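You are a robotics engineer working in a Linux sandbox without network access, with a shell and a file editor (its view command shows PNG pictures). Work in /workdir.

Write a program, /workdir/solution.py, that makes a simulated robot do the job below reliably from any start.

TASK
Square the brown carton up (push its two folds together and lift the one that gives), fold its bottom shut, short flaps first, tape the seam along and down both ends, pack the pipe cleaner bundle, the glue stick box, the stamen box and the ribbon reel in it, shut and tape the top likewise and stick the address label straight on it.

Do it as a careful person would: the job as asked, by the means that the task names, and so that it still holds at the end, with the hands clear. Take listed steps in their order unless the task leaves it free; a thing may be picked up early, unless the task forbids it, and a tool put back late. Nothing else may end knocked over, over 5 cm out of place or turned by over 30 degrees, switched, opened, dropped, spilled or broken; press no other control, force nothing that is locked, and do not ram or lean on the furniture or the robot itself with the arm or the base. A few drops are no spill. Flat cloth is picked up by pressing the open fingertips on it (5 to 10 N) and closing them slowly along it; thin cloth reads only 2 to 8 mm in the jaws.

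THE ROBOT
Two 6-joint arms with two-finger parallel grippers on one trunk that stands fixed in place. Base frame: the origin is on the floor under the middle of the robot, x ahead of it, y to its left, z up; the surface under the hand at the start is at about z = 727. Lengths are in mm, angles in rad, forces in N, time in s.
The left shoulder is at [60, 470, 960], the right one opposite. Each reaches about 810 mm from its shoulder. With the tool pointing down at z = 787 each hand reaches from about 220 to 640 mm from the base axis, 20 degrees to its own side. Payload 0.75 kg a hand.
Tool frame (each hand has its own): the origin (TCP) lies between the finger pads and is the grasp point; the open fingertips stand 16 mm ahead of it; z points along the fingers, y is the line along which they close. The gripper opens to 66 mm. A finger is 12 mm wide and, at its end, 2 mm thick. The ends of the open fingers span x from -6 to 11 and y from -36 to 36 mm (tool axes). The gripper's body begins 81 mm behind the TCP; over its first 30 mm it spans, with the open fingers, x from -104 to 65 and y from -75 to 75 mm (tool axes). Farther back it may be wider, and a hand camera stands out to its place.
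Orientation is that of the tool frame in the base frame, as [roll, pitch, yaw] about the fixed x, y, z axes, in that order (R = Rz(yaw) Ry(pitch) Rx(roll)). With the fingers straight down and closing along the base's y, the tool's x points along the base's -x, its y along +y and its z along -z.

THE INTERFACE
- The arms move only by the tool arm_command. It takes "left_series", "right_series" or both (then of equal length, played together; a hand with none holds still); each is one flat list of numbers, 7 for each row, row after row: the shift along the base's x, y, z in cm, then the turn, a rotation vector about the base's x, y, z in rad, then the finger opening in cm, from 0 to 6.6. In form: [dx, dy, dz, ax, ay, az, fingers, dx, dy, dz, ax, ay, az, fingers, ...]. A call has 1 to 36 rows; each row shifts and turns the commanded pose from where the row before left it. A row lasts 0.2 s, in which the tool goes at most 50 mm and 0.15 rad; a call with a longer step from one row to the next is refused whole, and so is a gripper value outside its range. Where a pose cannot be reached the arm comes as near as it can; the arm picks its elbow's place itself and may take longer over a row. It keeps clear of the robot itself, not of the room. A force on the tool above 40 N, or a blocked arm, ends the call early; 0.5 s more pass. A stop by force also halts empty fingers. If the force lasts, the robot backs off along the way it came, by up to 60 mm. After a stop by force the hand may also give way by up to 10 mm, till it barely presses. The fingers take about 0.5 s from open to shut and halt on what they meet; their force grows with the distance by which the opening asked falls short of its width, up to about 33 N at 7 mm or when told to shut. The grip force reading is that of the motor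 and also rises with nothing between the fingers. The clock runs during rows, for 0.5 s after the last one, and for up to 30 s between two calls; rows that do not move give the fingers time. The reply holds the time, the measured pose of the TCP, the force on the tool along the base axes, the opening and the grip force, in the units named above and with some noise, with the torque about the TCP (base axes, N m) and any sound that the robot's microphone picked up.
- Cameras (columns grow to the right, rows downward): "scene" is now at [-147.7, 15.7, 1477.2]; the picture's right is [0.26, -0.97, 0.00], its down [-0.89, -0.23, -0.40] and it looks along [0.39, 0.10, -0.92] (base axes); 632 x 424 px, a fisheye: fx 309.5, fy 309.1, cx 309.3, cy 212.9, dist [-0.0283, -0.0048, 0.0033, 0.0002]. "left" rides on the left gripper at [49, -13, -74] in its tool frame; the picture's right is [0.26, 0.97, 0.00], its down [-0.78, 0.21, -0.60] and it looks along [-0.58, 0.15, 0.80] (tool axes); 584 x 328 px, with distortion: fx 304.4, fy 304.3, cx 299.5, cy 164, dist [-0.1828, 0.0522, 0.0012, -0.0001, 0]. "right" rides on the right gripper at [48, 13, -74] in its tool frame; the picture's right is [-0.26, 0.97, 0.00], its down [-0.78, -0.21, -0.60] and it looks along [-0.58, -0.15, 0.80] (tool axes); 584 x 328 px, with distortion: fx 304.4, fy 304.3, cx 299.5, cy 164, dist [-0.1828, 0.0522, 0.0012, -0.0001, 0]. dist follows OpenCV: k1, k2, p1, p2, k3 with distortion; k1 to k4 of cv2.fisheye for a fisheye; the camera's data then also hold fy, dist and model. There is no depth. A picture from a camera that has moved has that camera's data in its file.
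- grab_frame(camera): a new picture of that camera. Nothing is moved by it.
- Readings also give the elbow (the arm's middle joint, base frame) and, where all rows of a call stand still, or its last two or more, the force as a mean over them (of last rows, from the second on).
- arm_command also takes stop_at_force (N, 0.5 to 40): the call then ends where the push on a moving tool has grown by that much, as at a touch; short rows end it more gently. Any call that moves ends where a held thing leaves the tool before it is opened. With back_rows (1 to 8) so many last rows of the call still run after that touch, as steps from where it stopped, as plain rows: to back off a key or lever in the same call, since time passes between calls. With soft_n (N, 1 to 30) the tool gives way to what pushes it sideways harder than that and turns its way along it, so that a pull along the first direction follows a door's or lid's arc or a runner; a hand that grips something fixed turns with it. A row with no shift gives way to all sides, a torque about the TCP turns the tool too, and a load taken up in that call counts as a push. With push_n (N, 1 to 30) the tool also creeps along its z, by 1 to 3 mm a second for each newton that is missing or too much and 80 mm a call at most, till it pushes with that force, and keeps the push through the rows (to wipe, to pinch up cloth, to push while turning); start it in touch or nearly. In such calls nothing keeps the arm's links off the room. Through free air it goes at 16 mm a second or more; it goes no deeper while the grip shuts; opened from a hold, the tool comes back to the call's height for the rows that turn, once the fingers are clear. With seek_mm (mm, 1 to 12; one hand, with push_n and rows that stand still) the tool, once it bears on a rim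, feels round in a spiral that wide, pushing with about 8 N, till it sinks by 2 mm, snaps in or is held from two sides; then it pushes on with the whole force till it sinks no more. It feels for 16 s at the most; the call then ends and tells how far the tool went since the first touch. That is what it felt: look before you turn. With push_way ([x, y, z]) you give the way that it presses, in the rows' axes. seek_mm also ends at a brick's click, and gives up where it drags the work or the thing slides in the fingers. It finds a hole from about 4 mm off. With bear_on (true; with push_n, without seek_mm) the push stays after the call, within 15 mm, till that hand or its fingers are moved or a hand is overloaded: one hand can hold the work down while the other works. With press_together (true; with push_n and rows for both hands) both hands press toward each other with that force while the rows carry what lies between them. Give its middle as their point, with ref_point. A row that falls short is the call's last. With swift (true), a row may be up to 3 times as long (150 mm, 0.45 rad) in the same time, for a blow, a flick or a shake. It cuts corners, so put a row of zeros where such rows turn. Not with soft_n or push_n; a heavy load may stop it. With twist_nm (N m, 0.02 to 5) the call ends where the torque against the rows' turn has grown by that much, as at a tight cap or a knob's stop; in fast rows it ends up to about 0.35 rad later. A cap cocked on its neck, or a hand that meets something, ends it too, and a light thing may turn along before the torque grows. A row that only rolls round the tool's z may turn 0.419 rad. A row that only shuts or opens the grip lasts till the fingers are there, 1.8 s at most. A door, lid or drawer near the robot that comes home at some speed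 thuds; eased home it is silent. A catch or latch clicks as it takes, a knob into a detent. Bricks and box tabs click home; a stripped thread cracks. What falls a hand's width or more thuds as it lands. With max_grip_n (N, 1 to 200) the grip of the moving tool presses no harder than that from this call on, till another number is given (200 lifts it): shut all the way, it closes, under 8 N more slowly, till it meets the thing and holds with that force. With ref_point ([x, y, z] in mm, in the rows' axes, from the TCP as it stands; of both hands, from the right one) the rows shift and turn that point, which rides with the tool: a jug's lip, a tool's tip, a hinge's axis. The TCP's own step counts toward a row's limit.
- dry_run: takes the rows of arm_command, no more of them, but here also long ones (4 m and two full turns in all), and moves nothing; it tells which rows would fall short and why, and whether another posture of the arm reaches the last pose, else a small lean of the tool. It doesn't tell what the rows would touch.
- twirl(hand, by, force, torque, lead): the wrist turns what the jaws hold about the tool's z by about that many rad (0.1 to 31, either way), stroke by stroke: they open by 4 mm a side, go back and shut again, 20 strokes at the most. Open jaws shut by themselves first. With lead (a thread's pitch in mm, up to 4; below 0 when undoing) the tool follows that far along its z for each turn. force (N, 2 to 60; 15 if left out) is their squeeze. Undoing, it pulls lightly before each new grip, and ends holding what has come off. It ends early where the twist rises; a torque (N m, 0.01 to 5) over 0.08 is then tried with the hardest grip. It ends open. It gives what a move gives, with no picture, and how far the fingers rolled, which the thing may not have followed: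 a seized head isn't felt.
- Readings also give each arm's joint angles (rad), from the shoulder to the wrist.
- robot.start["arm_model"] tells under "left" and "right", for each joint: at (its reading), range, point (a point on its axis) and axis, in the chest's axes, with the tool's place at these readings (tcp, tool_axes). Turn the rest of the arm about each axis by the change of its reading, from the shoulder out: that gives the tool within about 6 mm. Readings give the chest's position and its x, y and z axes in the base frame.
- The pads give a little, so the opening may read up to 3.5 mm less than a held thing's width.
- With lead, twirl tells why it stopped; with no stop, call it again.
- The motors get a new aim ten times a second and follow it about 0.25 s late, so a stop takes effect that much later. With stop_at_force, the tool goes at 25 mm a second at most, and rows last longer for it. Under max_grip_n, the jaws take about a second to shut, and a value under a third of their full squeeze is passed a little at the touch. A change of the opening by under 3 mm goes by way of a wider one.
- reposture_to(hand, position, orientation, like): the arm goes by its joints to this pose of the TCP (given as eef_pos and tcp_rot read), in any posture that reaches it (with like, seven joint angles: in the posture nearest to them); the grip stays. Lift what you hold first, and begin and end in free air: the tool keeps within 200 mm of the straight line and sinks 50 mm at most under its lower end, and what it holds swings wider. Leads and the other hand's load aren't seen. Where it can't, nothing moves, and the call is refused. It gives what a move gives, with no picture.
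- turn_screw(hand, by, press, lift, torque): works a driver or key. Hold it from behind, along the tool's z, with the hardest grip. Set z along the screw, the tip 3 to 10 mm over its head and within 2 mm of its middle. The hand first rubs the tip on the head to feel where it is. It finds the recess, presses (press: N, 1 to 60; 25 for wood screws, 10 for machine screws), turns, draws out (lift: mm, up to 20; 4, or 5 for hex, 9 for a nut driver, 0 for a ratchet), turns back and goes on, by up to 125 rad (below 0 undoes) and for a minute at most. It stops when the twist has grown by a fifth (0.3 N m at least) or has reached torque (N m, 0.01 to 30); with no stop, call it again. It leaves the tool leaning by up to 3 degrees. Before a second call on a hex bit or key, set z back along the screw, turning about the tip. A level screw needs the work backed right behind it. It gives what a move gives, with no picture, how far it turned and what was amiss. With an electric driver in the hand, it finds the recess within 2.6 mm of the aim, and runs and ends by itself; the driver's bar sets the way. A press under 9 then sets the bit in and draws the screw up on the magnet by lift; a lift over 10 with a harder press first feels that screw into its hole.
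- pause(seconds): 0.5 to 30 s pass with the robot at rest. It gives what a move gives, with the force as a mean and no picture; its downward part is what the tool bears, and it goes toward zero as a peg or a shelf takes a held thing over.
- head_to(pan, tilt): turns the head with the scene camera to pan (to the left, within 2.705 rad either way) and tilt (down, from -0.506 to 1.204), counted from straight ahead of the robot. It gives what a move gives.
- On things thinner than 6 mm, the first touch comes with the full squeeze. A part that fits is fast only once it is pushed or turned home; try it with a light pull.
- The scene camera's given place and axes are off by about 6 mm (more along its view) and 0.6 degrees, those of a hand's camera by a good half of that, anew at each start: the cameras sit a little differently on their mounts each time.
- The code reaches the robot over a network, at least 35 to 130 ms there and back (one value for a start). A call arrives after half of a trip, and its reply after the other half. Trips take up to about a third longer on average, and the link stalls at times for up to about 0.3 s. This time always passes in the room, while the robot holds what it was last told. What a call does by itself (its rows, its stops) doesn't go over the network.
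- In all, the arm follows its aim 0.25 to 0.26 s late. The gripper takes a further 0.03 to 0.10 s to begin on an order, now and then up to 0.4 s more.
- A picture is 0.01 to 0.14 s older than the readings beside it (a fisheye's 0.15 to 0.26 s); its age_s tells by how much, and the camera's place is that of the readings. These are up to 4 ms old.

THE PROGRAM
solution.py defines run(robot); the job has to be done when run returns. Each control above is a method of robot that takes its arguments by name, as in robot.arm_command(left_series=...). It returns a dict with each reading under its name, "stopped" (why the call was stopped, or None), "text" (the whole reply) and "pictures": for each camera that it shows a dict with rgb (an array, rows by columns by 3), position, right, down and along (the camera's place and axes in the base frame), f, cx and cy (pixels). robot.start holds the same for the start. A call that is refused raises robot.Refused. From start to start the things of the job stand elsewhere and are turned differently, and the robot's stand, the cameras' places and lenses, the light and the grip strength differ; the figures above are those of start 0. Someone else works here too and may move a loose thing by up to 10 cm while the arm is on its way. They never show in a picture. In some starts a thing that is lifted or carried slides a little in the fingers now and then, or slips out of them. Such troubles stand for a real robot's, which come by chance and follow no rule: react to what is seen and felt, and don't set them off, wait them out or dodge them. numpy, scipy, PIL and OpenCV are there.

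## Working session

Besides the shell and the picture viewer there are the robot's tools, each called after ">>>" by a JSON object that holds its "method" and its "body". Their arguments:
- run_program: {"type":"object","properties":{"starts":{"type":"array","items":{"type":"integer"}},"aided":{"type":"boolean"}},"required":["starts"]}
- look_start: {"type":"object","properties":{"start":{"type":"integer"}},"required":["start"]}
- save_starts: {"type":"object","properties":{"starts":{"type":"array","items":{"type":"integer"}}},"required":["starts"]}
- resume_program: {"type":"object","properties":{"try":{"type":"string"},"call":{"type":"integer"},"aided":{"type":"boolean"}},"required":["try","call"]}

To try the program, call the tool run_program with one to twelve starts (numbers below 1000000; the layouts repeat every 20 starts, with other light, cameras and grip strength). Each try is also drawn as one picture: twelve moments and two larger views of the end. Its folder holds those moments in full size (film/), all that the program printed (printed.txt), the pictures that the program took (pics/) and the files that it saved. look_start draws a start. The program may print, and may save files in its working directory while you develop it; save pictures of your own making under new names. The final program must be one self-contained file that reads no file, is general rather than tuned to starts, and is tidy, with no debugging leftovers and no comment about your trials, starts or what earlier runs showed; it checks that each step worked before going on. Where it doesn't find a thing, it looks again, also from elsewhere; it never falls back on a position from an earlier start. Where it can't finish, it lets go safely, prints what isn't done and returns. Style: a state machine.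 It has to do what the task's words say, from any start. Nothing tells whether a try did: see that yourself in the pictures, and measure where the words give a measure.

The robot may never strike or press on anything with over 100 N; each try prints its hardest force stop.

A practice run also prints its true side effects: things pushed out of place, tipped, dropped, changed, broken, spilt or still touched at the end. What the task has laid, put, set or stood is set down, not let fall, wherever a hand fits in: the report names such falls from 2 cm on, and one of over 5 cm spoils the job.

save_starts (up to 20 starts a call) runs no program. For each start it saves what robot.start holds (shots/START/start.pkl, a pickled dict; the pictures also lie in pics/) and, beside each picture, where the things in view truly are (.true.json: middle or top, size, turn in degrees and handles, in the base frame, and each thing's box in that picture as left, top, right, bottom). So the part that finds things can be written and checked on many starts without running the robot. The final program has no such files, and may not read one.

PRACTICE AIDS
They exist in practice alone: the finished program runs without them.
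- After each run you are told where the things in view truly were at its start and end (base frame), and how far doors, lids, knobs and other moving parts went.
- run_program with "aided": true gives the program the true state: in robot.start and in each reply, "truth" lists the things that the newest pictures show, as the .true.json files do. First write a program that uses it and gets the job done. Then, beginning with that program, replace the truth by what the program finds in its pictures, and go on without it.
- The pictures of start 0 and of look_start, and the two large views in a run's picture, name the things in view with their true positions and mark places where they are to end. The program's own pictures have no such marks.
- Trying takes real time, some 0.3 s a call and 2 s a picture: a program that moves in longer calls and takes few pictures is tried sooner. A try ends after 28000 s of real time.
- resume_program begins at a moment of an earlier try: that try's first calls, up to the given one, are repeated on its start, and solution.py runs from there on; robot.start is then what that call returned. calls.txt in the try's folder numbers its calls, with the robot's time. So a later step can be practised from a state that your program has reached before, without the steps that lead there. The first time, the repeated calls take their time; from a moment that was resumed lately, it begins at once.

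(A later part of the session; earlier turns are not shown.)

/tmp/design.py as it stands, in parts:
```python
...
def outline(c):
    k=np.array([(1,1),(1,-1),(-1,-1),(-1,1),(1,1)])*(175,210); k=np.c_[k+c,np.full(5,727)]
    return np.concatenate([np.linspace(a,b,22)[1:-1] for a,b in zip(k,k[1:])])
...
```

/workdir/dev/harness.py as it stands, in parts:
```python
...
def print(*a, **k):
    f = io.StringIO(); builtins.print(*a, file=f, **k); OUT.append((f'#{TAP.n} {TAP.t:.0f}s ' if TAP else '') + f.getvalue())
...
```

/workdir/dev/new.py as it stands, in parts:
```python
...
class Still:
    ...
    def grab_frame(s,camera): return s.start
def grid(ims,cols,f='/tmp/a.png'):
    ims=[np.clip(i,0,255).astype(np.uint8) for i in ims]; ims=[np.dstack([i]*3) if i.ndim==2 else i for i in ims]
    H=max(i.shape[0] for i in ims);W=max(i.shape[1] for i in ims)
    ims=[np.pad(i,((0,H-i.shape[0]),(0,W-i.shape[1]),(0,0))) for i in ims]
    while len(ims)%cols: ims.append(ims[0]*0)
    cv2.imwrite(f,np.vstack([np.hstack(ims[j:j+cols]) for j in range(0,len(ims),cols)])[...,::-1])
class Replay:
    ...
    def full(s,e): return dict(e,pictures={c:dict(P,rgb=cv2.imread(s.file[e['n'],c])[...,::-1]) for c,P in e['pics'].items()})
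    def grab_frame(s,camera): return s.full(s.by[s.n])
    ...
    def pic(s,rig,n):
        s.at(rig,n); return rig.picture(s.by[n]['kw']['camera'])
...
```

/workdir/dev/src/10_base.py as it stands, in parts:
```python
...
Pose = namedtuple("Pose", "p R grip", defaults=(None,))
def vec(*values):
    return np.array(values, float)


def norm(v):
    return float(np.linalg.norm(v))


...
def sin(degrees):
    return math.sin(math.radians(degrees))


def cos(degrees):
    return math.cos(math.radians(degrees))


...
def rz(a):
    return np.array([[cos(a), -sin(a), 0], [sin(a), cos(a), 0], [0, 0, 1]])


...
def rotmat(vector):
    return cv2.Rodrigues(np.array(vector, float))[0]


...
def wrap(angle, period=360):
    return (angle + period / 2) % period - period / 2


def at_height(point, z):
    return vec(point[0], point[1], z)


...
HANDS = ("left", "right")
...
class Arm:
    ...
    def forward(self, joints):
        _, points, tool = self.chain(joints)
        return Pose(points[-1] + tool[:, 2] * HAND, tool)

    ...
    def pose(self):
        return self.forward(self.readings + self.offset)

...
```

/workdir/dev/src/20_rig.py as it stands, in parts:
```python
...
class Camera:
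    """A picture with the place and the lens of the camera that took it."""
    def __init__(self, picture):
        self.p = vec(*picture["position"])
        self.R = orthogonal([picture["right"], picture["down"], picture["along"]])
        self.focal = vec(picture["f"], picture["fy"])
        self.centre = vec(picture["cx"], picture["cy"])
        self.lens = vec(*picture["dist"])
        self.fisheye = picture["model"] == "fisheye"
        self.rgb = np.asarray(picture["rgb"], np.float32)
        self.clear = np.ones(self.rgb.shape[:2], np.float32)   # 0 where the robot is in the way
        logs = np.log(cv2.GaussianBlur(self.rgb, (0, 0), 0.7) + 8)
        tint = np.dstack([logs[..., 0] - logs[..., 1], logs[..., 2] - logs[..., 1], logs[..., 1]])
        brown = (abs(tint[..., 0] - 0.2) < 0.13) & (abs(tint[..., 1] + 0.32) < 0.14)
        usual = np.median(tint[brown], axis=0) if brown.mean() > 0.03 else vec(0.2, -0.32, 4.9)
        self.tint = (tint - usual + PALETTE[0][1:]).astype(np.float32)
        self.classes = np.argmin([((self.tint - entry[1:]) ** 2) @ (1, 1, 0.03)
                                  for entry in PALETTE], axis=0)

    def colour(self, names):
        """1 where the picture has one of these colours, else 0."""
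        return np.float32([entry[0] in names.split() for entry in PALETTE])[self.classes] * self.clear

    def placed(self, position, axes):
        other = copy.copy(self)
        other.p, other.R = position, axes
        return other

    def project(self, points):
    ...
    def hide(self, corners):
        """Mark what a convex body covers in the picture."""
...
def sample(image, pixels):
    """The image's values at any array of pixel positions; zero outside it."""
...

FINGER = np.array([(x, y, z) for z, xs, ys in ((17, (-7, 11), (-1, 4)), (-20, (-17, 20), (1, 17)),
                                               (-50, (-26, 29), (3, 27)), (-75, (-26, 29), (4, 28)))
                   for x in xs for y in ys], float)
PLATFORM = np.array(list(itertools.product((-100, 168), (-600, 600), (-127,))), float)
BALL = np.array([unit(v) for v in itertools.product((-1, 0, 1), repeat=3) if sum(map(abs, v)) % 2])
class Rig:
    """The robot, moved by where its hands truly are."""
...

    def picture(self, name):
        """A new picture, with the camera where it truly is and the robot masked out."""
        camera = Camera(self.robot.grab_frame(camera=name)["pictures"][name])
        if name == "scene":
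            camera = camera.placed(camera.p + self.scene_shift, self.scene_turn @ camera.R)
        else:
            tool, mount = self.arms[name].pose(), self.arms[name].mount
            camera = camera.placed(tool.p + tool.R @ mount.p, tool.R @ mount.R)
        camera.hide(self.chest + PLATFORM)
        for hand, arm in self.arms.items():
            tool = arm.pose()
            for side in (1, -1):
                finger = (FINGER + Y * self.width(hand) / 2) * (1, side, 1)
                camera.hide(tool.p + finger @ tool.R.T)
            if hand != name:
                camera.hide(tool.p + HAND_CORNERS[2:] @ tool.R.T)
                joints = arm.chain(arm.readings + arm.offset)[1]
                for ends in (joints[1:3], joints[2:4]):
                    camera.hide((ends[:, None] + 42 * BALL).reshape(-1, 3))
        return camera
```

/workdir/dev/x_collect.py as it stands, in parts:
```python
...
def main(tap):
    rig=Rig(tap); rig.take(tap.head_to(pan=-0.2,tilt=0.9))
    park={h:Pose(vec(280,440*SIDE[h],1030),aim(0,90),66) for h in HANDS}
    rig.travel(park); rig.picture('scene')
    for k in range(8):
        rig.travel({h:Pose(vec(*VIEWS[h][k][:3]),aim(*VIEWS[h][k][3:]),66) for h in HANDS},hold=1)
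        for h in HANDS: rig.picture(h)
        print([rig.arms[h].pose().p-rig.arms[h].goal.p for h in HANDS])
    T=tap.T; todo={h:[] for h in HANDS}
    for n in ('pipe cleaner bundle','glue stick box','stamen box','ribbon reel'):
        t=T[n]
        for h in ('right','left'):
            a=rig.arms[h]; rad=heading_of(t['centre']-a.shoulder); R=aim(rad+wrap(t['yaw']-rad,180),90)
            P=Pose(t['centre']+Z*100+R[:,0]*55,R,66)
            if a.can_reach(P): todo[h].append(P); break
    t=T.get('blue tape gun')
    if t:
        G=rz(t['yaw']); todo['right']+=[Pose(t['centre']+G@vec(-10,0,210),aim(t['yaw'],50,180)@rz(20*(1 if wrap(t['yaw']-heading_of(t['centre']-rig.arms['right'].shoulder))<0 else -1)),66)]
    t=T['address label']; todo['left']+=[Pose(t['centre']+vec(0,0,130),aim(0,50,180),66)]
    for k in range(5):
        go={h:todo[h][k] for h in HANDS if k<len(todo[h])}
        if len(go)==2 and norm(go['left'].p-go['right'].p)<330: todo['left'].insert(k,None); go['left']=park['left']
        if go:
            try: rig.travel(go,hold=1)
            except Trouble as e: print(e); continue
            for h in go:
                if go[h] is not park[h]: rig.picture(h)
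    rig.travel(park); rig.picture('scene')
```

View /tmp/a.png

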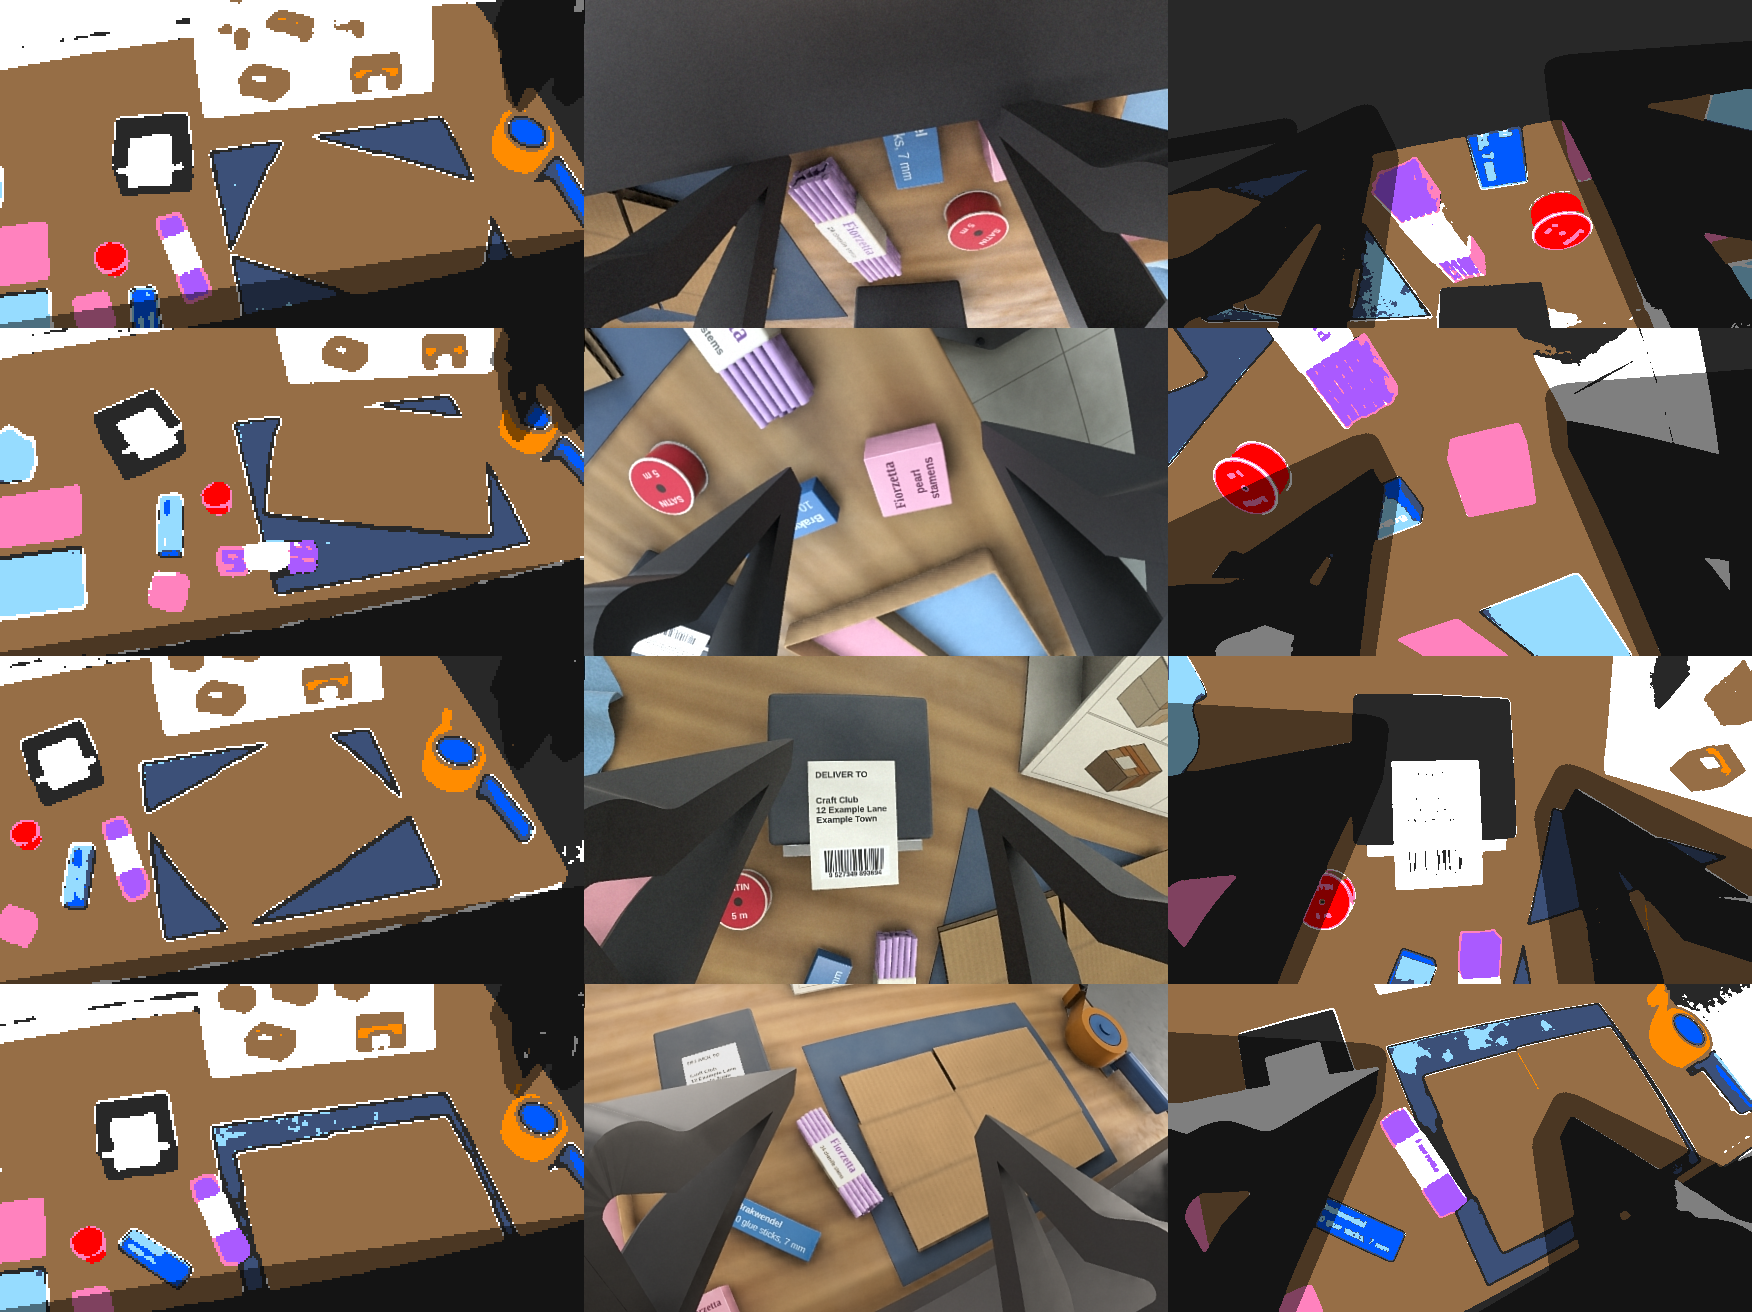

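```bash
cd /workdir/dev; sed -i 's/(-100, 168), (-600, 600)/(-100, 146), (-600, 600)/' src/20_rig.py; sed -i 's/((17, (-7, 11), (-1, 4)), (-20, (-17, 20), (1, 17)),/((17, (-5, 11), (-1, 4)), (-20, (-10, 20), (1, 17)),/; s/(-50, (-26, 29), (3, 27)), (-75, (-26, 29), (4, 28)))/(-50, (-15, 29), (3, 27)), (-75, (-5, 29), (4, 28)))/' src/20_rig.py
cat > src/30_things.py <<'E'

# ----------------------------------------------------- things on the table

TABLE, MAT = 725.0, 727.0
Part = namedtuple("Part", "outline low high colours")
Shape = namedtuple("Shape", "parts period")          # period: the turn that leaves it the same


def oblong(length, width, x=0.0, y=0.0):
    return np.array([(1, -1), (1, 1), (-1, 1), (-1, -1)]) * (length / 2, width / 2) + (x, y)


def disc(radius, x=0.0, y=0.0):
    return np.array([(x + radius * cos(a), y + radius * sin(a)) for a in range(0, 360, 12)])


# The gun's origin is its roller and its x runs from the handle to the roller.
SHAPES = {
    "mat": Shape([Part(oblong(350, 420), 0.5, 2, "slate pale")], 180),
    "flat carton": Shape([Part(oblong(252, 358), 3, 13, "brown orange")], 180),
    "pipe cleaner bundle": Shape([Part(oblong(136, 36), 2, 23, "lilac pink white")], 180),
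    "glue stick box": Shape([Part(oblong(105, 34), 0, 18, "blue pale")], 180),
    "stamen box": Shape([Part(oblong(48, 48), 0, 28, "pink")], 90),
    "ribbon reel": Shape([Part(disc(25), 0, 25, "red pink")], 0),
    "label": Shape([Part(oblong(90, 62), 75, 75, "white")], 180),
    "tape gun": Shape([Part(disc(37, -97.5, 61), 55, 55, "blue pale slate"),
                       Part(oblong(132, 22, -228, 32.3), 13, 45, "blue pale slate")], 360),
}


class Thing:
    """A shape lying on the table at place = (x, y, yaw)."""

    def __init__(self, name, place=(0, 0, 0), floor=TABLE):
        self.name, self.shape = name, SHAPES[name]
        self.place, self.floor = vec(*place), floor
        self.score = 0.0

    @property
    def p(self):
        return at_height(self.place, self.floor)

    @property
    def yaw(self):
        return self.place[2]

    @property
    def radius(self):
        return max(np.linalg.norm(part.outline, axis=1).max() for part in self.shape.parts)

    def rim(self, part, eye, places=None, count=48):
        """Points on a part's silhouette as seen from an eye, and their outward
        directions, for one place or an array of places."""
        places = self.place if places is None else places
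        corners = part.outline @ (1, 1j)
        sides = np.roll(corners, -1) - corners
        ends = np.cumsum(abs(sides))
        along = (np.arange(count) + 0.5) / count * ends[-1]
        k = np.searchsorted(ends, along)
        turn = np.exp(1j * np.radians(places[..., 2:]))
        ways = sides[k] / abs(sides[k]) * turn
        points = ((corners[k] + sides[k]) * turn - (ends[k] - along) * ways
                  + places[..., :1] + 1j * places[..., 1:2])
        facing = ((eye[0] + 1j * eye[1] - points) / ways).imag < 0
        z = self.floor + np.where(facing, part.low, part.high)
        return np.stack([points.real, points.imag, z], -1), np.stack([ways.imag, -ways.real, 0 * z], -1)

    def match(self, camera, places, margin):
        """The share of the silhouette that has the thing's colours inside it only."""
        total = 0
        for part in self.shape.parts:
            points, out = self.rim(part, camera.p, places, 36)
            image = np.dstack([camera.colour(part.colours), camera.clear])
            inner, outer = (sample(image, camera.project(points + k * out)) for k in (-margin, margin))
            total += ((inner - outer)[..., 0] * inner[..., 1] * outer[..., 1]).mean(-1)
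        return total / len(self.shape.parts)

    def edges(self, camera, window):
        """Where the picture shows the silhouette, up to window mm from where it is
        expected: points in the thing's frame, their pixels, and normals in the picture."""
        found = []
        for part in self.shape.parts:
            points, out = self.rim(part, camera.p, count=int(30 + self.radius / 2.5))
            pixels = camera.project(points)
            normals = (camera.project(points + np.cross(Z, out)) - pixels) @ [[0, 1], [-1, 0]]
            normals /= np.linalg.norm(normals, axis=1, keepdims=True) + 1e-9
            scale = ((camera.project(points + out) - pixels) * normals).sum(1)
            normals *= np.sign(scale)[:, None]
            span = max(2.0, window * camera.focal[0] / np.linalg.norm(points - camera.p, axis=1).mean())
            steps = np.arange(-span - 3, span + 3.1, 0.5)
            lines = pixels[:, None] + steps[:, None] * normals[:, None]
            rgb, own, clear = (sample(image, lines) for image in
                               (camera.rgb, camera.colour(part.colours), camera.clear))
            slope = np.linalg.norm(rgb[:, 8:-4] - rgb[:, 4:-8], axis=2)
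            fitting = own[:, :-12] * (clear - own)[:, 12:] > 0.6
            best = (slope * fitting)[:, 1:-1].argmax(1) + 1
            each = np.arange(len(best))
            before, peak, after = (slope[each, best + k] for k in (-1, 0, 1))
            good = (fitting[each, best] & (peak > np.maximum(before, after)) & (peak > 15)
                    & ((points - camera.p) @ camera.R[:, 2] > 30))
            at = steps[best + 6] + 0.25 * (after - before) / np.maximum(2 * peak - before - after, 1e-3)
            found.append(np.hstack([(points - self.p) @ rz(self.yaw),
                                    pixels + at[:, None] * normals, normals])[good])
        return np.vstack(found)


def edge_errors(camera, place, floor, edges):
    points = at_height(place, floor) + edges[:, :3] @ rz(place[2]).T
    return ((camera.project(points) - edges[:, 3:5]) * edges[:, 5:]).sum(1)


def refine(thing, cameras):
    """Settle a thing's place on its edges in the pictures."""
    for window in (9, 5, 3):
        seen, start = [thing.edges(camera, window) for camera in cameras], thing.place
        thing.place = least_squares(
            lambda place: np.concatenate([edge_errors(camera, place, thing.floor, edges)
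                                          for camera, edges in zip(cameras, seen)]
                                         + [(place - start) / 15]),
            start, loss="cauchy", f_scale=window / 4).x
    thing.score = max(thing.match(camera, thing.place, 6) for camera in cameras)
    return thing


def find(name, cameras, middle, spread, yaws=None, floor=TABLE, allowed=None):
    """The best place for a thing within spread of a middle; its score says how good it is."""
    thing = Thing(name, floor=floor)
    spots = np.array(list(itertools.product(*(np.arange(m - s, m + s + 1, 7.0) for m, s
                                              in zip(middle, np.broadcast_to(spread, 2))))))
    if allowed:
        spots = spots[allowed(spots)]
    part = thing.shape.parts[0]
    anchor = part.outline.mean(0) @ (1, 1j)
    if name not in ("mat", "flat carton"):
        near = spots[:, None] + np.vstack([disc(15)[::5], disc(35)[::3]])
        near = np.dstack([near, np.full(near.shape[:2], floor + part.high)])
        amount = sum(sample(c.colour(part.colours), c.project(near)).mean(1) for c in cameras)
        spots = spots[amount >= min(0.15, amount.max())]
    first, last = yaws or (0, thing.shape.period)
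    best = -math.inf
    for yaw in np.arange(first, last + 1, 700 / thing.radius):
        back = anchor * np.exp(1j * math.radians(yaw))
        places = np.column_stack([spots - (back.real, back.imag), np.full(len(spots), yaw)])
        scores = sum(thing.match(camera, places, 7) for camera in cameras)
        if scores.max() > best:
            best, thing.place = scores.max(), places[scores.argmax()]
    return refine(thing, cameras)


# ------------------------------------------------------------- calibration

Shot = namedtuple("Shot", "name camera readings")
ARM_DOUBT = vec(0.015, 0.015, 0.015, 0.015, 0.04, 0.08, 3, 3, 3, 0.005, 0.005, 0.005)
SCENE_DOUBT = vec(6, 6, 10, 0.01, 0.01, 0.01)


def calibrate(rig, shots, things):
    """Fit the joints' offsets, the cameras' mounts and the things' places to the
    edges in all shots. Gives the number of edge points that each camera agrees with."""
    mounts = {hand: arm.mount for hand, arm in rig.arms.items()}
    starts = np.array([thing.place for thing in things])
    doubt = np.concatenate([ARM_DOUBT, ARM_DOUBT, SCENE_DOUBT, np.tile((20, 20, 5), len(things))])

    def apply(unknowns):
        left, right, scene, moves = np.split(unknowns * doubt, (12, 24, 30))
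        for (hand, arm), v in zip(rig.arms.items(), (left, right)):
            arm.offset = v[:6]
            arm.mount = Pose(mounts[hand].p + v[6:9], rotmat(v[9:]) @ mounts[hand].R)
        rig.scene_shift, rig.scene_turn = scene[:3], rotmat(scene[3:])
        for thing, place in zip(things, starts + moves.reshape(-1, 3)):
            thing.place = place
        return [rig.locate(*shot) for shot in shots]

    def errors(unknowns, seen):
        return [np.concatenate([edge_errors(camera, thing.place, thing.floor, edges)
                                for thing, edges in zip(things, found) if len(edges)] + [[]])
                for camera, found in zip(apply(unknowns), seen)]

    unknowns = np.zeros(len(doubt))
    for window in (40, 30, 20, 12, 8, 5, 3, 3):
        seen = [[thing.edges(camera, window) for thing in things] for camera in apply(unknowns)]
        now = np.concatenate(errors(unknowns, seen))
        slopes = np.array([np.concatenate(errors(unknowns + nudge, seen)) - now
                           for nudge in np.eye(len(doubt)) * 1e-3]).T * 1e3
        step = np.zeros(len(doubt))
        for scale in np.geomspace(window, window / 4, 8):
            weights = 0.1 / (scale**2 + (now + slopes @ step) ** 2)
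            step = -np.linalg.solve(slopes.T * weights @ slopes + np.eye(len(doubt)),
                                    slopes.T @ (weights * now) + unknowns)
        unknowns = unknowns + step
    agreed = Counter()
    for shot, left_over in zip(shots, errors(unknowns, seen)):
        agreed[shot.name] += int((abs(left_over) < 1).sum())
    return agreed

E
python3 - <<'E'
s=open('src/20_rig.py').read()
old=s[s.index('    def picture(self, name):'):s.index('        camera.hide(self.chest')]
new='''    def locate(self, name, camera, readings=None):
        """The camera put where it truly was when its arm had these readings."""
        if name == "scene":
            return camera.placed(camera.given.p + self.scene_shift, self.scene_turn @ camera.given.R)
        arm = self.arms[name]
        tool = arm.forward((arm.readings if readings is None else readings) + arm.offset)
        return camera.placed(tool.p + tool.R @ arm.mount.p, tool.R @ arm.mount.R)

    def picture(self, name):
        """A new picture, with the camera where it truly is and the robot masked out."""
        camera = self.locate(name, Camera(self.robot.grab_frame(camera=name)["pictures"][name]))
'''
s=s.replace(old,new).replace('''        self.focal = vec(picture["f"]''','''        self.given = Pose(self.p, self.R)
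        self.focal = vec(picture["f"]''')
open('src/20_rig.py','w').write(s)
E
cat >> new.py <<'E'
ITEMN=('pipe cleaner bundle','glue stick box','stamen box','ribbon reel')
def true_place(T,name):
    if name=='flat carton':
        t=T['brown carton inside']; yaw=t['yaw']+90; return vec(*(t['top']+rz(yaw)@[45,-75,0])[:2],yaw)
    if name=='label': t=T['address label']; return vec(*t['centre'][:2],t['yaw']+90)
    if name=='tape gun': t=T['blue tape gun']; return vec(*(t['centre']+rz(t['yaw'])@[141,-50,0])[:2],t['yaw'])
    if name=='mat': t=T['hamper tray']; return vec(t['centre'][0]+37,t['centre'][1]-620,0)
    t=T[name]; return vec(*t['centre'][:2],t['yaw'])
def perr(T,th):
    d=th.place-true_place(T,th.name); d[2]=wrap(d[2],th.shape.period) if th.shape.period else 0; return d
def draw(cam,things,w=3,sc=1):
    im=cv2.resize(cam.rgb,None,fx=sc,fy=sc,interpolation=cv2.INTER_CUBIC)
    def dots(U,col):
        for u in (U+.5)*sc-.5:
            if abs(u).max()<5000: cv2.circle(im,tuple(int(x*8) for x in u),8,col,-1,cv2.LINE_AA,3)
    for th in things:
        for part in th.shape.parts: dots(cam.project(th.rim(part,cam.p,count=int(30+th.radius/2.5))[0]),(255,0,0))
        dots(th.edges(cam,w)[:,3:5],(0,255,0))
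    return im
E
cat > /tmp/t.py <<'E'
exec(open('/workdir/dev/new.py').read())
for st in map(int,sys.argv[1:]):
    r=Replay(f'033_start{st}'); rig=Rig(r); t0=time.time()
    shots=[]
    for n,c in r.frames[:17]: shots.append(Shot(c,r.pic(rig,n),None if c=='scene' else rig.arms[c].readings))
    cam=[shots[0].camera]; t1=time.time()
    mat=find('mat',cam,(400,-230),(120,200),(-3,3)); th=[mat,find('flat carton',cam,mat.place,130,(-45,45))]
    gun=find('tape gun',cam,(480,-560),(200,200),(-40,40))
    th+=[find(n,cam,(420,50),(260,350)) for n in ITEMN+('label',)]
    t2=time.time(); print(st,'scene',*[f'{t.name[:4]}{perr(r.T,t).round().astype(int)}{t.score:.2f}' for t in th+[gun]])
    ag=calibrate(rig,shots,th)
    print('   cal',*[f'{t.name[:4]}{perr(r.T,t)}' for t in th])
    print('   ',*[f'{np.degrees(a.offset)} {a.mount.p}' for a in rig.arms.values()],rig.scene_shift,list(ag.values()),np.diff([t0,t1,t2,time.time()]))
    rig.robot=rig.reply=None; pickle.dump(({h:(a.offset,tuple(a.mount)) for h,a in rig.arms.items()},rig.scene_shift,rig.scene_turn,[(t.name,t.place) for t in th]),open(f'/tmp/cal{st}.pkl','wb'))
E
export OMP_NUM_THREADS=1; python3 /tmp/t.py 0 1 2 4 5 > /tmp/o1 & python3 /tmp/t.py 7 8 9 13 14 > /tmp/o2; wait; cat /tmp/o1 /tmp/o2
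```

```text
0 scene mat[-14   8   0]0.11 flat[-11   9   0]0.47 pipe[-11   6   0]0.97 glue[249 292  80]0.46 stam[-10   5   1]0.61 ribb[-9  8  0]0.96 labe[-13   7   0]0.93 tape[-20  14  -1]0.56
   cal mat[-0.1 -1.4 -0.1] flat[-0.9 -3.5  0.7] pipe[-0.9 -2.  -0.2] glue[257.1 278.5  79.4] stam[ 0.6 -1.3  0.6] ribb[-1.1 -0.2  0. ] labe[ 0.6 -0.8 -0.7]
    [ 0.4  0.2 -0.1 -1.1 -0.1  0.4] [ 49.3 -13.6 -73.7] [ 0.7  0.1 -0.2 -2.6 -0.2  0.9] [ 50.9  14.2 -70.9] [ 0.3 -2.1  7.4] [288, 1174, 776] [1.1 1.2 2.5]
1 scene mat[ 4 -3  0]0.29 flat[ 9 -3  1]0.66 pipe[ 7 -3  0]0.90 glue[ 5 -1 -1]0.92 stam[5 0 1]0.84 ribb[ 8 -1  0]0.95 labe[ 6 -2 -1]0.74 tape[-1  7  4]0.38
   cal mat[-0.   2.4  0.3] flat[ 1.1 -0.8  1.2] pipe[-2.   2.6 -0.2] glue[-2.7  2.  -0.1] stam[-2.5  1.7  0.6] ribb[-1.9  4.4  0. ] labe[-3.   2.4 -0.7]
    [-1.3 -0.6  0.7  2.4  1.3  2.6] [ 54.  -15.6 -80.6] [ 0.3 -0.2  0.  -0.1  0.  -0.1] [ 52.3  12.9 -73.2] [-3.   1.8 -2.7] [342, 1212, 1038] [0.9 1.1 3.4]
2 scene mat[-9  3  0]0.09 flat[-7  1  0]0.58 pipe[-7  2  0]0.83 glue[315 302  72]0.34 stam[153 356  -1]0.50 ribb[-7  1  0]0.68 labe[-7  2  0]0.86 tape[-18   3  -1]0.63
   cal mat[-2.1  0.4  0.1] flat[-2.7 -3.  -0.4] pipe[-3.1 -0.5  0.1] glue[316.  300.1  73.1] stam[157.2 351.1  -0. ] ribb[-3.2  2.1  0. ] labe[-2.7  0.3 -0.6]
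    [-0.1 -0.4  0.7  0.1  0.3 -1.3] [ 51.8 -12.6 -77.8] [ 0.4 -0.2  0.1 -0.7  0.7 -1.6] [ 47.7  13.3 -69.1] [1.4 0.7 0.4] [246, 964, 683] [0.9 1.2 3.3]
4 scene mat[ 7 13  1]0.38 flat[ 9 11  2]0.68 pipe[ 7 14  1]0.93 glue[ 6 22 10]0.54 stam[ 4 14  0]1.00 ribb[ 3 14  0]0.94 labe[ 7 17  1]0.61 tape[ 3 10  1]0.72
   cal mat[3.2 2.8 0.3] flat[ 4.2 -0.7  1.3] pipe[1.6 2.8 0.7] glue[2.3 4.  1.1] stam[0.4 5.1 0.7] ribb[2.7 5.6 0. ] labe[3.6 4.3 1.7]
    [-1.5 -0.3 -0.1  2.7  1.4  0.4] [ 47.2 -10.7 -76.5] [ 1.3  0.1  0.1 -2.5 -1.9  1.1] [ 47.4  13.1 -68.7] [ 1.2 -3.  -1.5] [362, 647, 551] [0.9 0.9 2.1]
5 scene mat[11 10  0]0.24 flat[13 10  1]0.46 pipe[12 10  0]1.00 glue[11 10  0]0.82 stam[12 10 -1]1.00 ribb[16 10  0]0.99 labe[12 10 -1]0.79 tape[ 0  9 -1]0.59
   cal mat[-0.3 -2.2 -0.1] flat[-2.9 -7.  -0.9] pipe[-0.2 -2.5 -0.5] glue[-0.3 -2.5 -0.1] stam[-0.6 -1.1 -0.9] ribb[ 2.4 -0.8  0. ] labe[-0.3 -4.  -1.2]
    [-1.3 -0.4 -0.1  4.3  0.4 -2.8] [ 47.  -12.6 -68.4] [ 0.7 -0.   0.3 -2.3 -0.7 -1.6] [ 50.2  14.7 -72.8] [-5.3 -3.4  3.4] [259, 920, 666] [1.  1.1 2.4]
7 scene mat[5 2 1]0.15 flat[6 1 1]0.67 pipe[2 2 1]0.92 glue[11  2  0]0.76 stam[2 1 1]0.80 ribb[3 5 0]0.85 labe[1 3 0]0.79 tape[2 3 2]0.30
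   cal mat[-5.2 -0.9 -0. ] flat[-6.4 -5.1  0.7] pipe[-5.5 -1.8 -0.4] glue[-4.8 -0.7  0.3] stam[-4.  -1.1  0.2] ribb[-4.3  1.4  0. ] labe[-5.5 -1.1 -0.4]
    [ 0.1 -0.1  0.2 -0.1  0.8  2.1] [ 51.3 -12.2 -73.2] [ 0.1 -0.2  0.2 -0.5  1.6 -2.9] [ 50.3  11.7 -72.8] [-5.1 -1.3  3.2] [325, 1354, 1015] [1.2 1.2 3.1]
8 scene mat[10  8  1]0.40 flat[13  8  2]0.80 pipe[10  9  1]0.93 glue[17 14  0]0.59 stam[ 5 10  2]1.00 ribb[11 14  0]0.95 labe[ 9 12  1]0.64 tape[9 3 0]0.64
   cal mat[-2.3 -0.7 -0.2] flat[-0.1 -2.7  0.7] pipe[-0.7 -1.1 -0.1] glue[-1.3 -0.8 -0.4] stam[-1.3  1.3  1.9] ribb[2.6 1.  0. ] labe[-1.7 -1.  -0.2]
    [-0.2 -0.1  0.   1.   0.2  1. ] [ 49.  -15.5 -73. ] [ 0.4  0.4 -0.6 -1.5  1.8 -4. ] [ 46.4  12.  -68. ] [-1.9 -1.6 -0.8] [369, 819, 697] [1.  1.2 2.2]
9 scene mat[ 7 -2  0]0.15 flat[ 6 -3  1]0.59 pipe[6 2 0]0.87 glue[ 8  3 -2]0.81 stam[168  99  -4]0.48 ribb[ 6 10  0]0.94 labe[7 5 0]0.70 tape[-1 -5  1]0.67
   cal mat[2.1 0.3 0.1] flat[ 1.5 -3.4  1.2] pipe[0.9 0.3 0.1] glue[1.8 1.2 0.3] stam[164.5  92.2  -3.5] ribb[0.1 2.5 0. ] labe[ 1.4  1.3 -0.2]
    [ 1.   0.1 -0.1 -3.2 -0.4 -0.1] [ 49.5 -14.5 -74.4] [ 1.   0.1 -0.1 -2.4 -0.7 -4. ] [ 51.3  14.8 -74.7] [ 1.4 -1.2 -8.7] [310, 1106, 797] [0.9 1.1 2.4]
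13 scene mat[-9  2 -1]0.12 flat[-6  2  1]0.66 pipe[-7  2  0]0.97 glue[ 5  2 -1]0.80 stam[-5  2  0]1.00 ribb[-2  1  0]0.92 labe[-8 -1  0]0.64 tape[-23   1  -1]0.34
   cal mat[ 1.8 -2.  -0.1] flat[ 1.7 -5.4 -0.7] pipe[ 1.7 -2.3 -0. ] glue[ 2.6 -1.3  0.4] stam[ 2.1 -1.1  0. ] ribb[ 5.4 -0.9  0. ] labe[ 2.1 -2.8 -0.2]
    [-0.8 -0.3  0.1  2.4 -0.1  3.1] [ 48.  -13.9 -75.9] [ 0.6  0.4 -0.5 -2.3  0.1 -2.6] [ 47.5  14.5 -75.9] [ 3.1 -0.8  1.2] [340, 986, 806] [1.  1.1 2.7]
14 scene mat[ 3 -4  0]0.29 flat[ 0 -3  1]0.59 pipe[ 4 -5 -1]0.91 glue[ 9 -2 -1]0.72 stam[ 1 -2 -1]0.80 ribb[ 6 -6  0]0.98 labe[ 2 -2  1]0.81 tape[-5 -5  2]0.38
   cal mat[-0.9  2.1 -0. ] flat[-2.7 -0.7  0.5] pipe[-0.   0.7  0.9] glue[-0.6  1.1 -0.2] stam[ 0.3  1.3 -0.5] ribb[ 1.  -0.2  0. ] labe[-0.7  1.8  0.2]
    [ 0.1  0.3 -0.5 -0.7  1.4  1.7] [ 49.2 -16.1 -76. ] [-1.5 -0.2  0.   5.   0.2  2.4] [ 45.5  11.7 -66.6] [ 1.1  0.1 -1.3] [321, 1252, 949] [1.  1.3 2.8]
```

```bash
cd /workdir/dev; cp /tmp/t.py calall.py; cat > /tmp/t.py <<'E'
exec(open('/workdir/dev/new.py').read())
ims=[]
for st,h in ((0,'left'),(9,'right'),(8,'right')):
    r=Replay(f'033_start{st}'); rig=Rig(r)
    cams=[r.pic(rig,n) for n,c in r.frames[:17] if c==h]
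    col=np.mean([1-np.isin(c.classes,[10,11]) for c in cams],0)
    dark=np.mean([c.classes==11 for c in cams],0)
    mean=np.mean([c.rgb for c in cams],0)
    for im in (mean,dark*255,col*255):
        im=cv2.resize(im[70:210,160:460].astype(np.float32),None,fx=2,fy=2,interpolation=cv2.INTER_CUBIC)
        if im.ndim==3:
            t=rig.arms[h].pose()
            for p in [(x,y,16) for x in(-6,0,6) for y in(33,-33)]:
                u=(cams[-1].project(t.p+t.R@p)-(160,70)+.5)*2-.5; cv2.circle(im,tuple(u.round().astype(int)),1,(255,0,0),-1)
        ims.append(im)
grid(ims,3)
E
python3 /tmp/t.py
```

```text
(no output)
```

View /tmp/a.png

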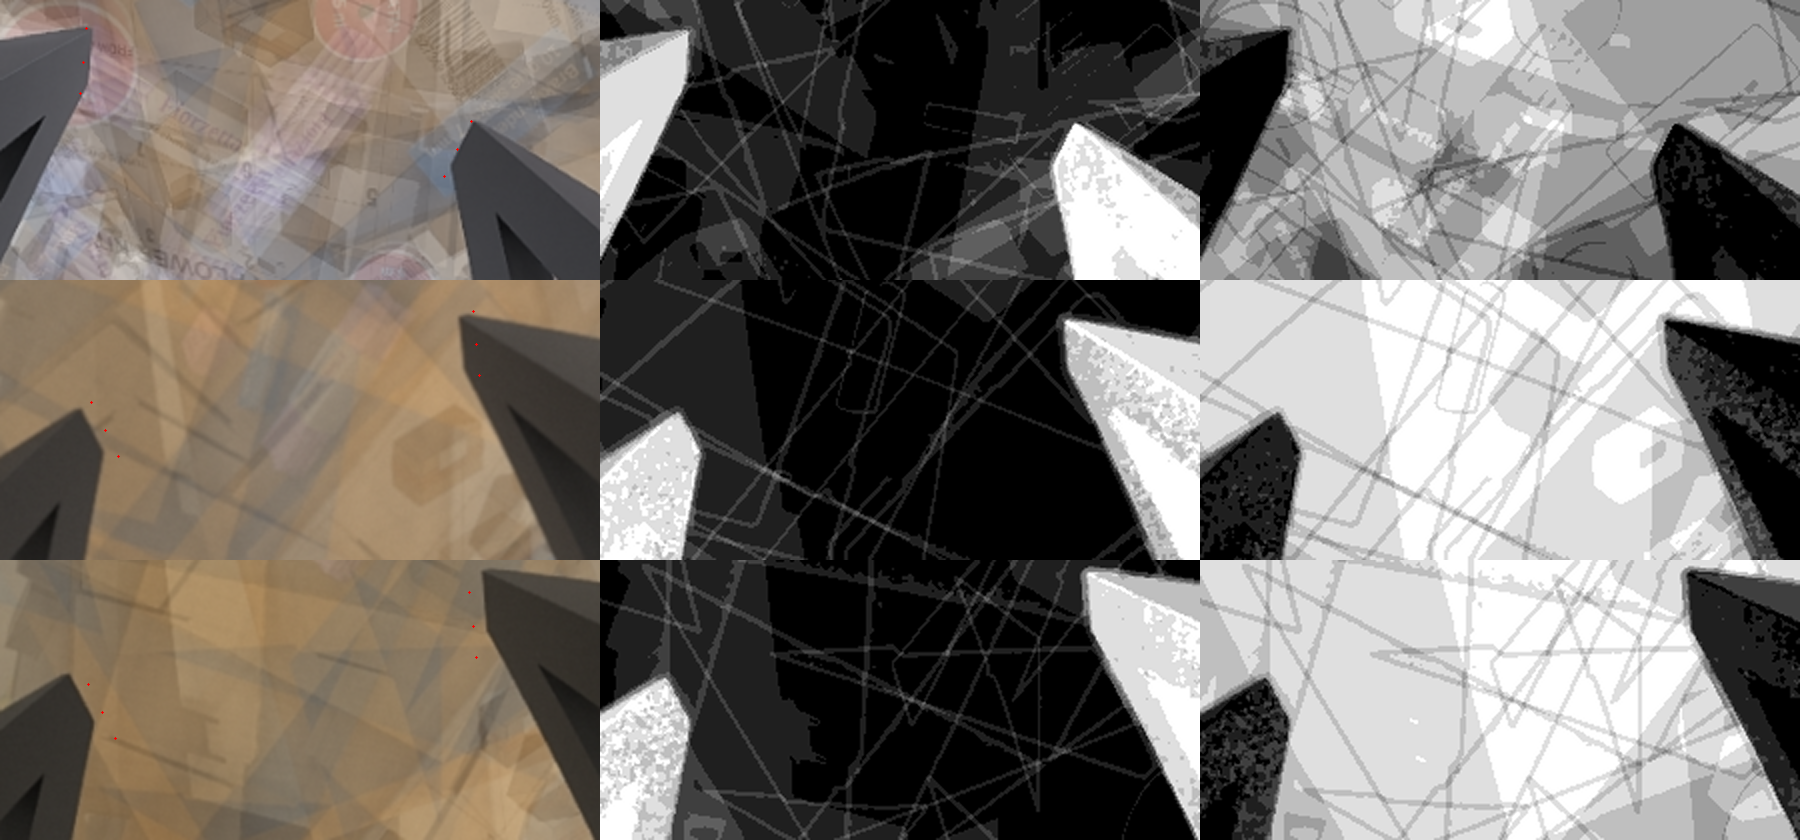

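```bash
cd /workdir/dev; python3 - <<'E'
s=open('src/30_things.py').read()
s=s.replace('''def calibrate(rig''','''def fingertips(cameras, mount):
    """The pixels of the open fingers' corners, which stay put while all else moves."""
    mean = np.mean([camera.rgb[..., 0] for camera in cameras], axis=0).astype(np.uint8)
    pixels = []
    for inward, guess in zip((1, -1), cameras[0].placed(*mount[:2]).project(FINGER_CORNERS)):
        u, v = guess.astype(int) - 32
        dark = cv2.threshold(mean[v:v + 76, u:u + 64], 0, 1, cv2.THRESH_BINARY_INV | cv2.THRESH_OTSU)[1]
        labels = cv2.connectedComponents(dark, connectivity=4)[1]
        finger = np.argwhere(labels == np.bincount(labels[dark > 0]).argmax())[:, ::-1]
        ahead = finger @ (inward, -1.3)
        pixels.append(finger[ahead > ahead.max() - 1.5].mean(0) + (u, v))
    return np.array(pixels)


def calibrate(rig''')
s=s.replace('''SCENE_DOUBT = vec(6, 6, 10, 0.01, 0.01, 0.01)
''','''SCENE_DOUBT = vec(6, 6, 10, 0.01, 0.01, 0.01)
FINGER_CORNERS = np.array([(-5.5, -33.5, 16), (-5.5, 33.5, 16)])
''')
open('src/30_things.py','w').write(s)
E
cat >> new.py <<'E'
def load(st):
    r=Replay(f'033_start{st}'); rig=Rig(r); a,rig.scene_shift,rig.scene_turn,th=pickle.load(open(f'/tmp/cal{st}.pkl','rb'))
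    for h in HANDS: rig.arms[h].offset=a[h][0]; rig.arms[h].nominal=rig.arms[h].mount; rig.arms[h].mount=Pose(*a[h][1])
    return r,rig,[Thing(*t) for t in th]
ST=(0,1,2,4,5,7,8,9,13,14)
E
cat > /tmp/t.py <<'E'
exec(open('/workdir/dev/new.py').read())
D={h:[] for h in HANDS}
for st in ST:
    r,rig,th=load(st); o=[]
    for h,a in rig.arms.items():
        cams=[r.pic(rig,n) for n,c in r.frames[:17] if c==h]; u=fingertips(cams,a.nominal); N=a.nominal
        v=least_squares(lambda v:(cams[0].placed(N.p+v[:3],N.R@rz(v[3])).project(FINGER_CORNERS)-u).ravel(),np.zeros(4)).x
        o+=[v,a.mount.p-N.p]; D[h].append(np.r_[v,a.mount.p-N.p-v[:3]])
    print(st,*o)
for h in HANDS: print(np.mean(D[h],0),np.std(D[h],0))
r,rig,th=load(9); ims=[]
for k in (2,5,6,8,10,14): ims.append(draw(r.pic(rig,r.frames[k][0]),th))
grid(ims,3)
E
python3 /tmp/t.py
```

```text
0 [-10.6  -0.7  -1.6  -0.2] [ 1.3 -0.7 -0.1] [-10.8   1.7   3.    0.4] [2.5 1.1 3.5]
1 [-6.1 -2.6 -9.8  0. ] [ 7.6 -3.5 -9.2] [-8.1 -0.1  0.4 -0. ] [3.9 0.  1.3]
2 [-10.1   0.5  -2.8   0.1] [ 2.9  0.3 -3.2] [-14.3   0.2   3.9  -1. ] [-1.1  0.1  5.7]
4 [-10.7   0.9  -4.1   1. ] [-1.1  2.  -2.9] [-16.1   1.    7.8  -1. ] [-1.4 -0.3  5.9]
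5 [-15.6   0.2   6.3   1.8] [-1.8  0.   5.6] [-12.3   2.3   2.1   0.6] [1.5 1.9 1.4]
7 [-10.    0.9   0.3  -0.5] [3.2 0.5 1. ] [-11.6  -1.2   1.7   0.5] [ 1.5 -1.2  1.9]
8 [-13.8  -2.5   1.8   1.1] [-0.2 -2.5  0.8] [-15.4   0.1   5.6  -1.9] [-2.4 -0.9  6.4]
9 [-12.   -3.2  -2.2   0.1] [ 0.  -1.9 -0.5] [-10.2   2.4  -0.7   0.4] [ 2.6  2.5 -0.2]
13 [-11.8  -1.2  -2.9   1.6] [-0.8 -1.3 -1.8] [-12.8   2.1  -1.4  -1.4] [-1.3  1.6 -1.3]
14 [-11.8  -3.5  -2.4   0.3] [ 0.4 -3.2 -1.6] [-14.8  -1.2   7.6  -0. ] [-2.7 -1.1  8.1]
[-11.2  -1.1  -1.7   0.5  12.4   0.1   0.5] [2.4 1.6 3.9 0.7 1.3 0.6 0.9]
[-12.6   0.7   3.   -0.3  12.9  -0.3   0.3] [2.4 1.3 3.1 0.9 0.9 0.5 0.9]
```

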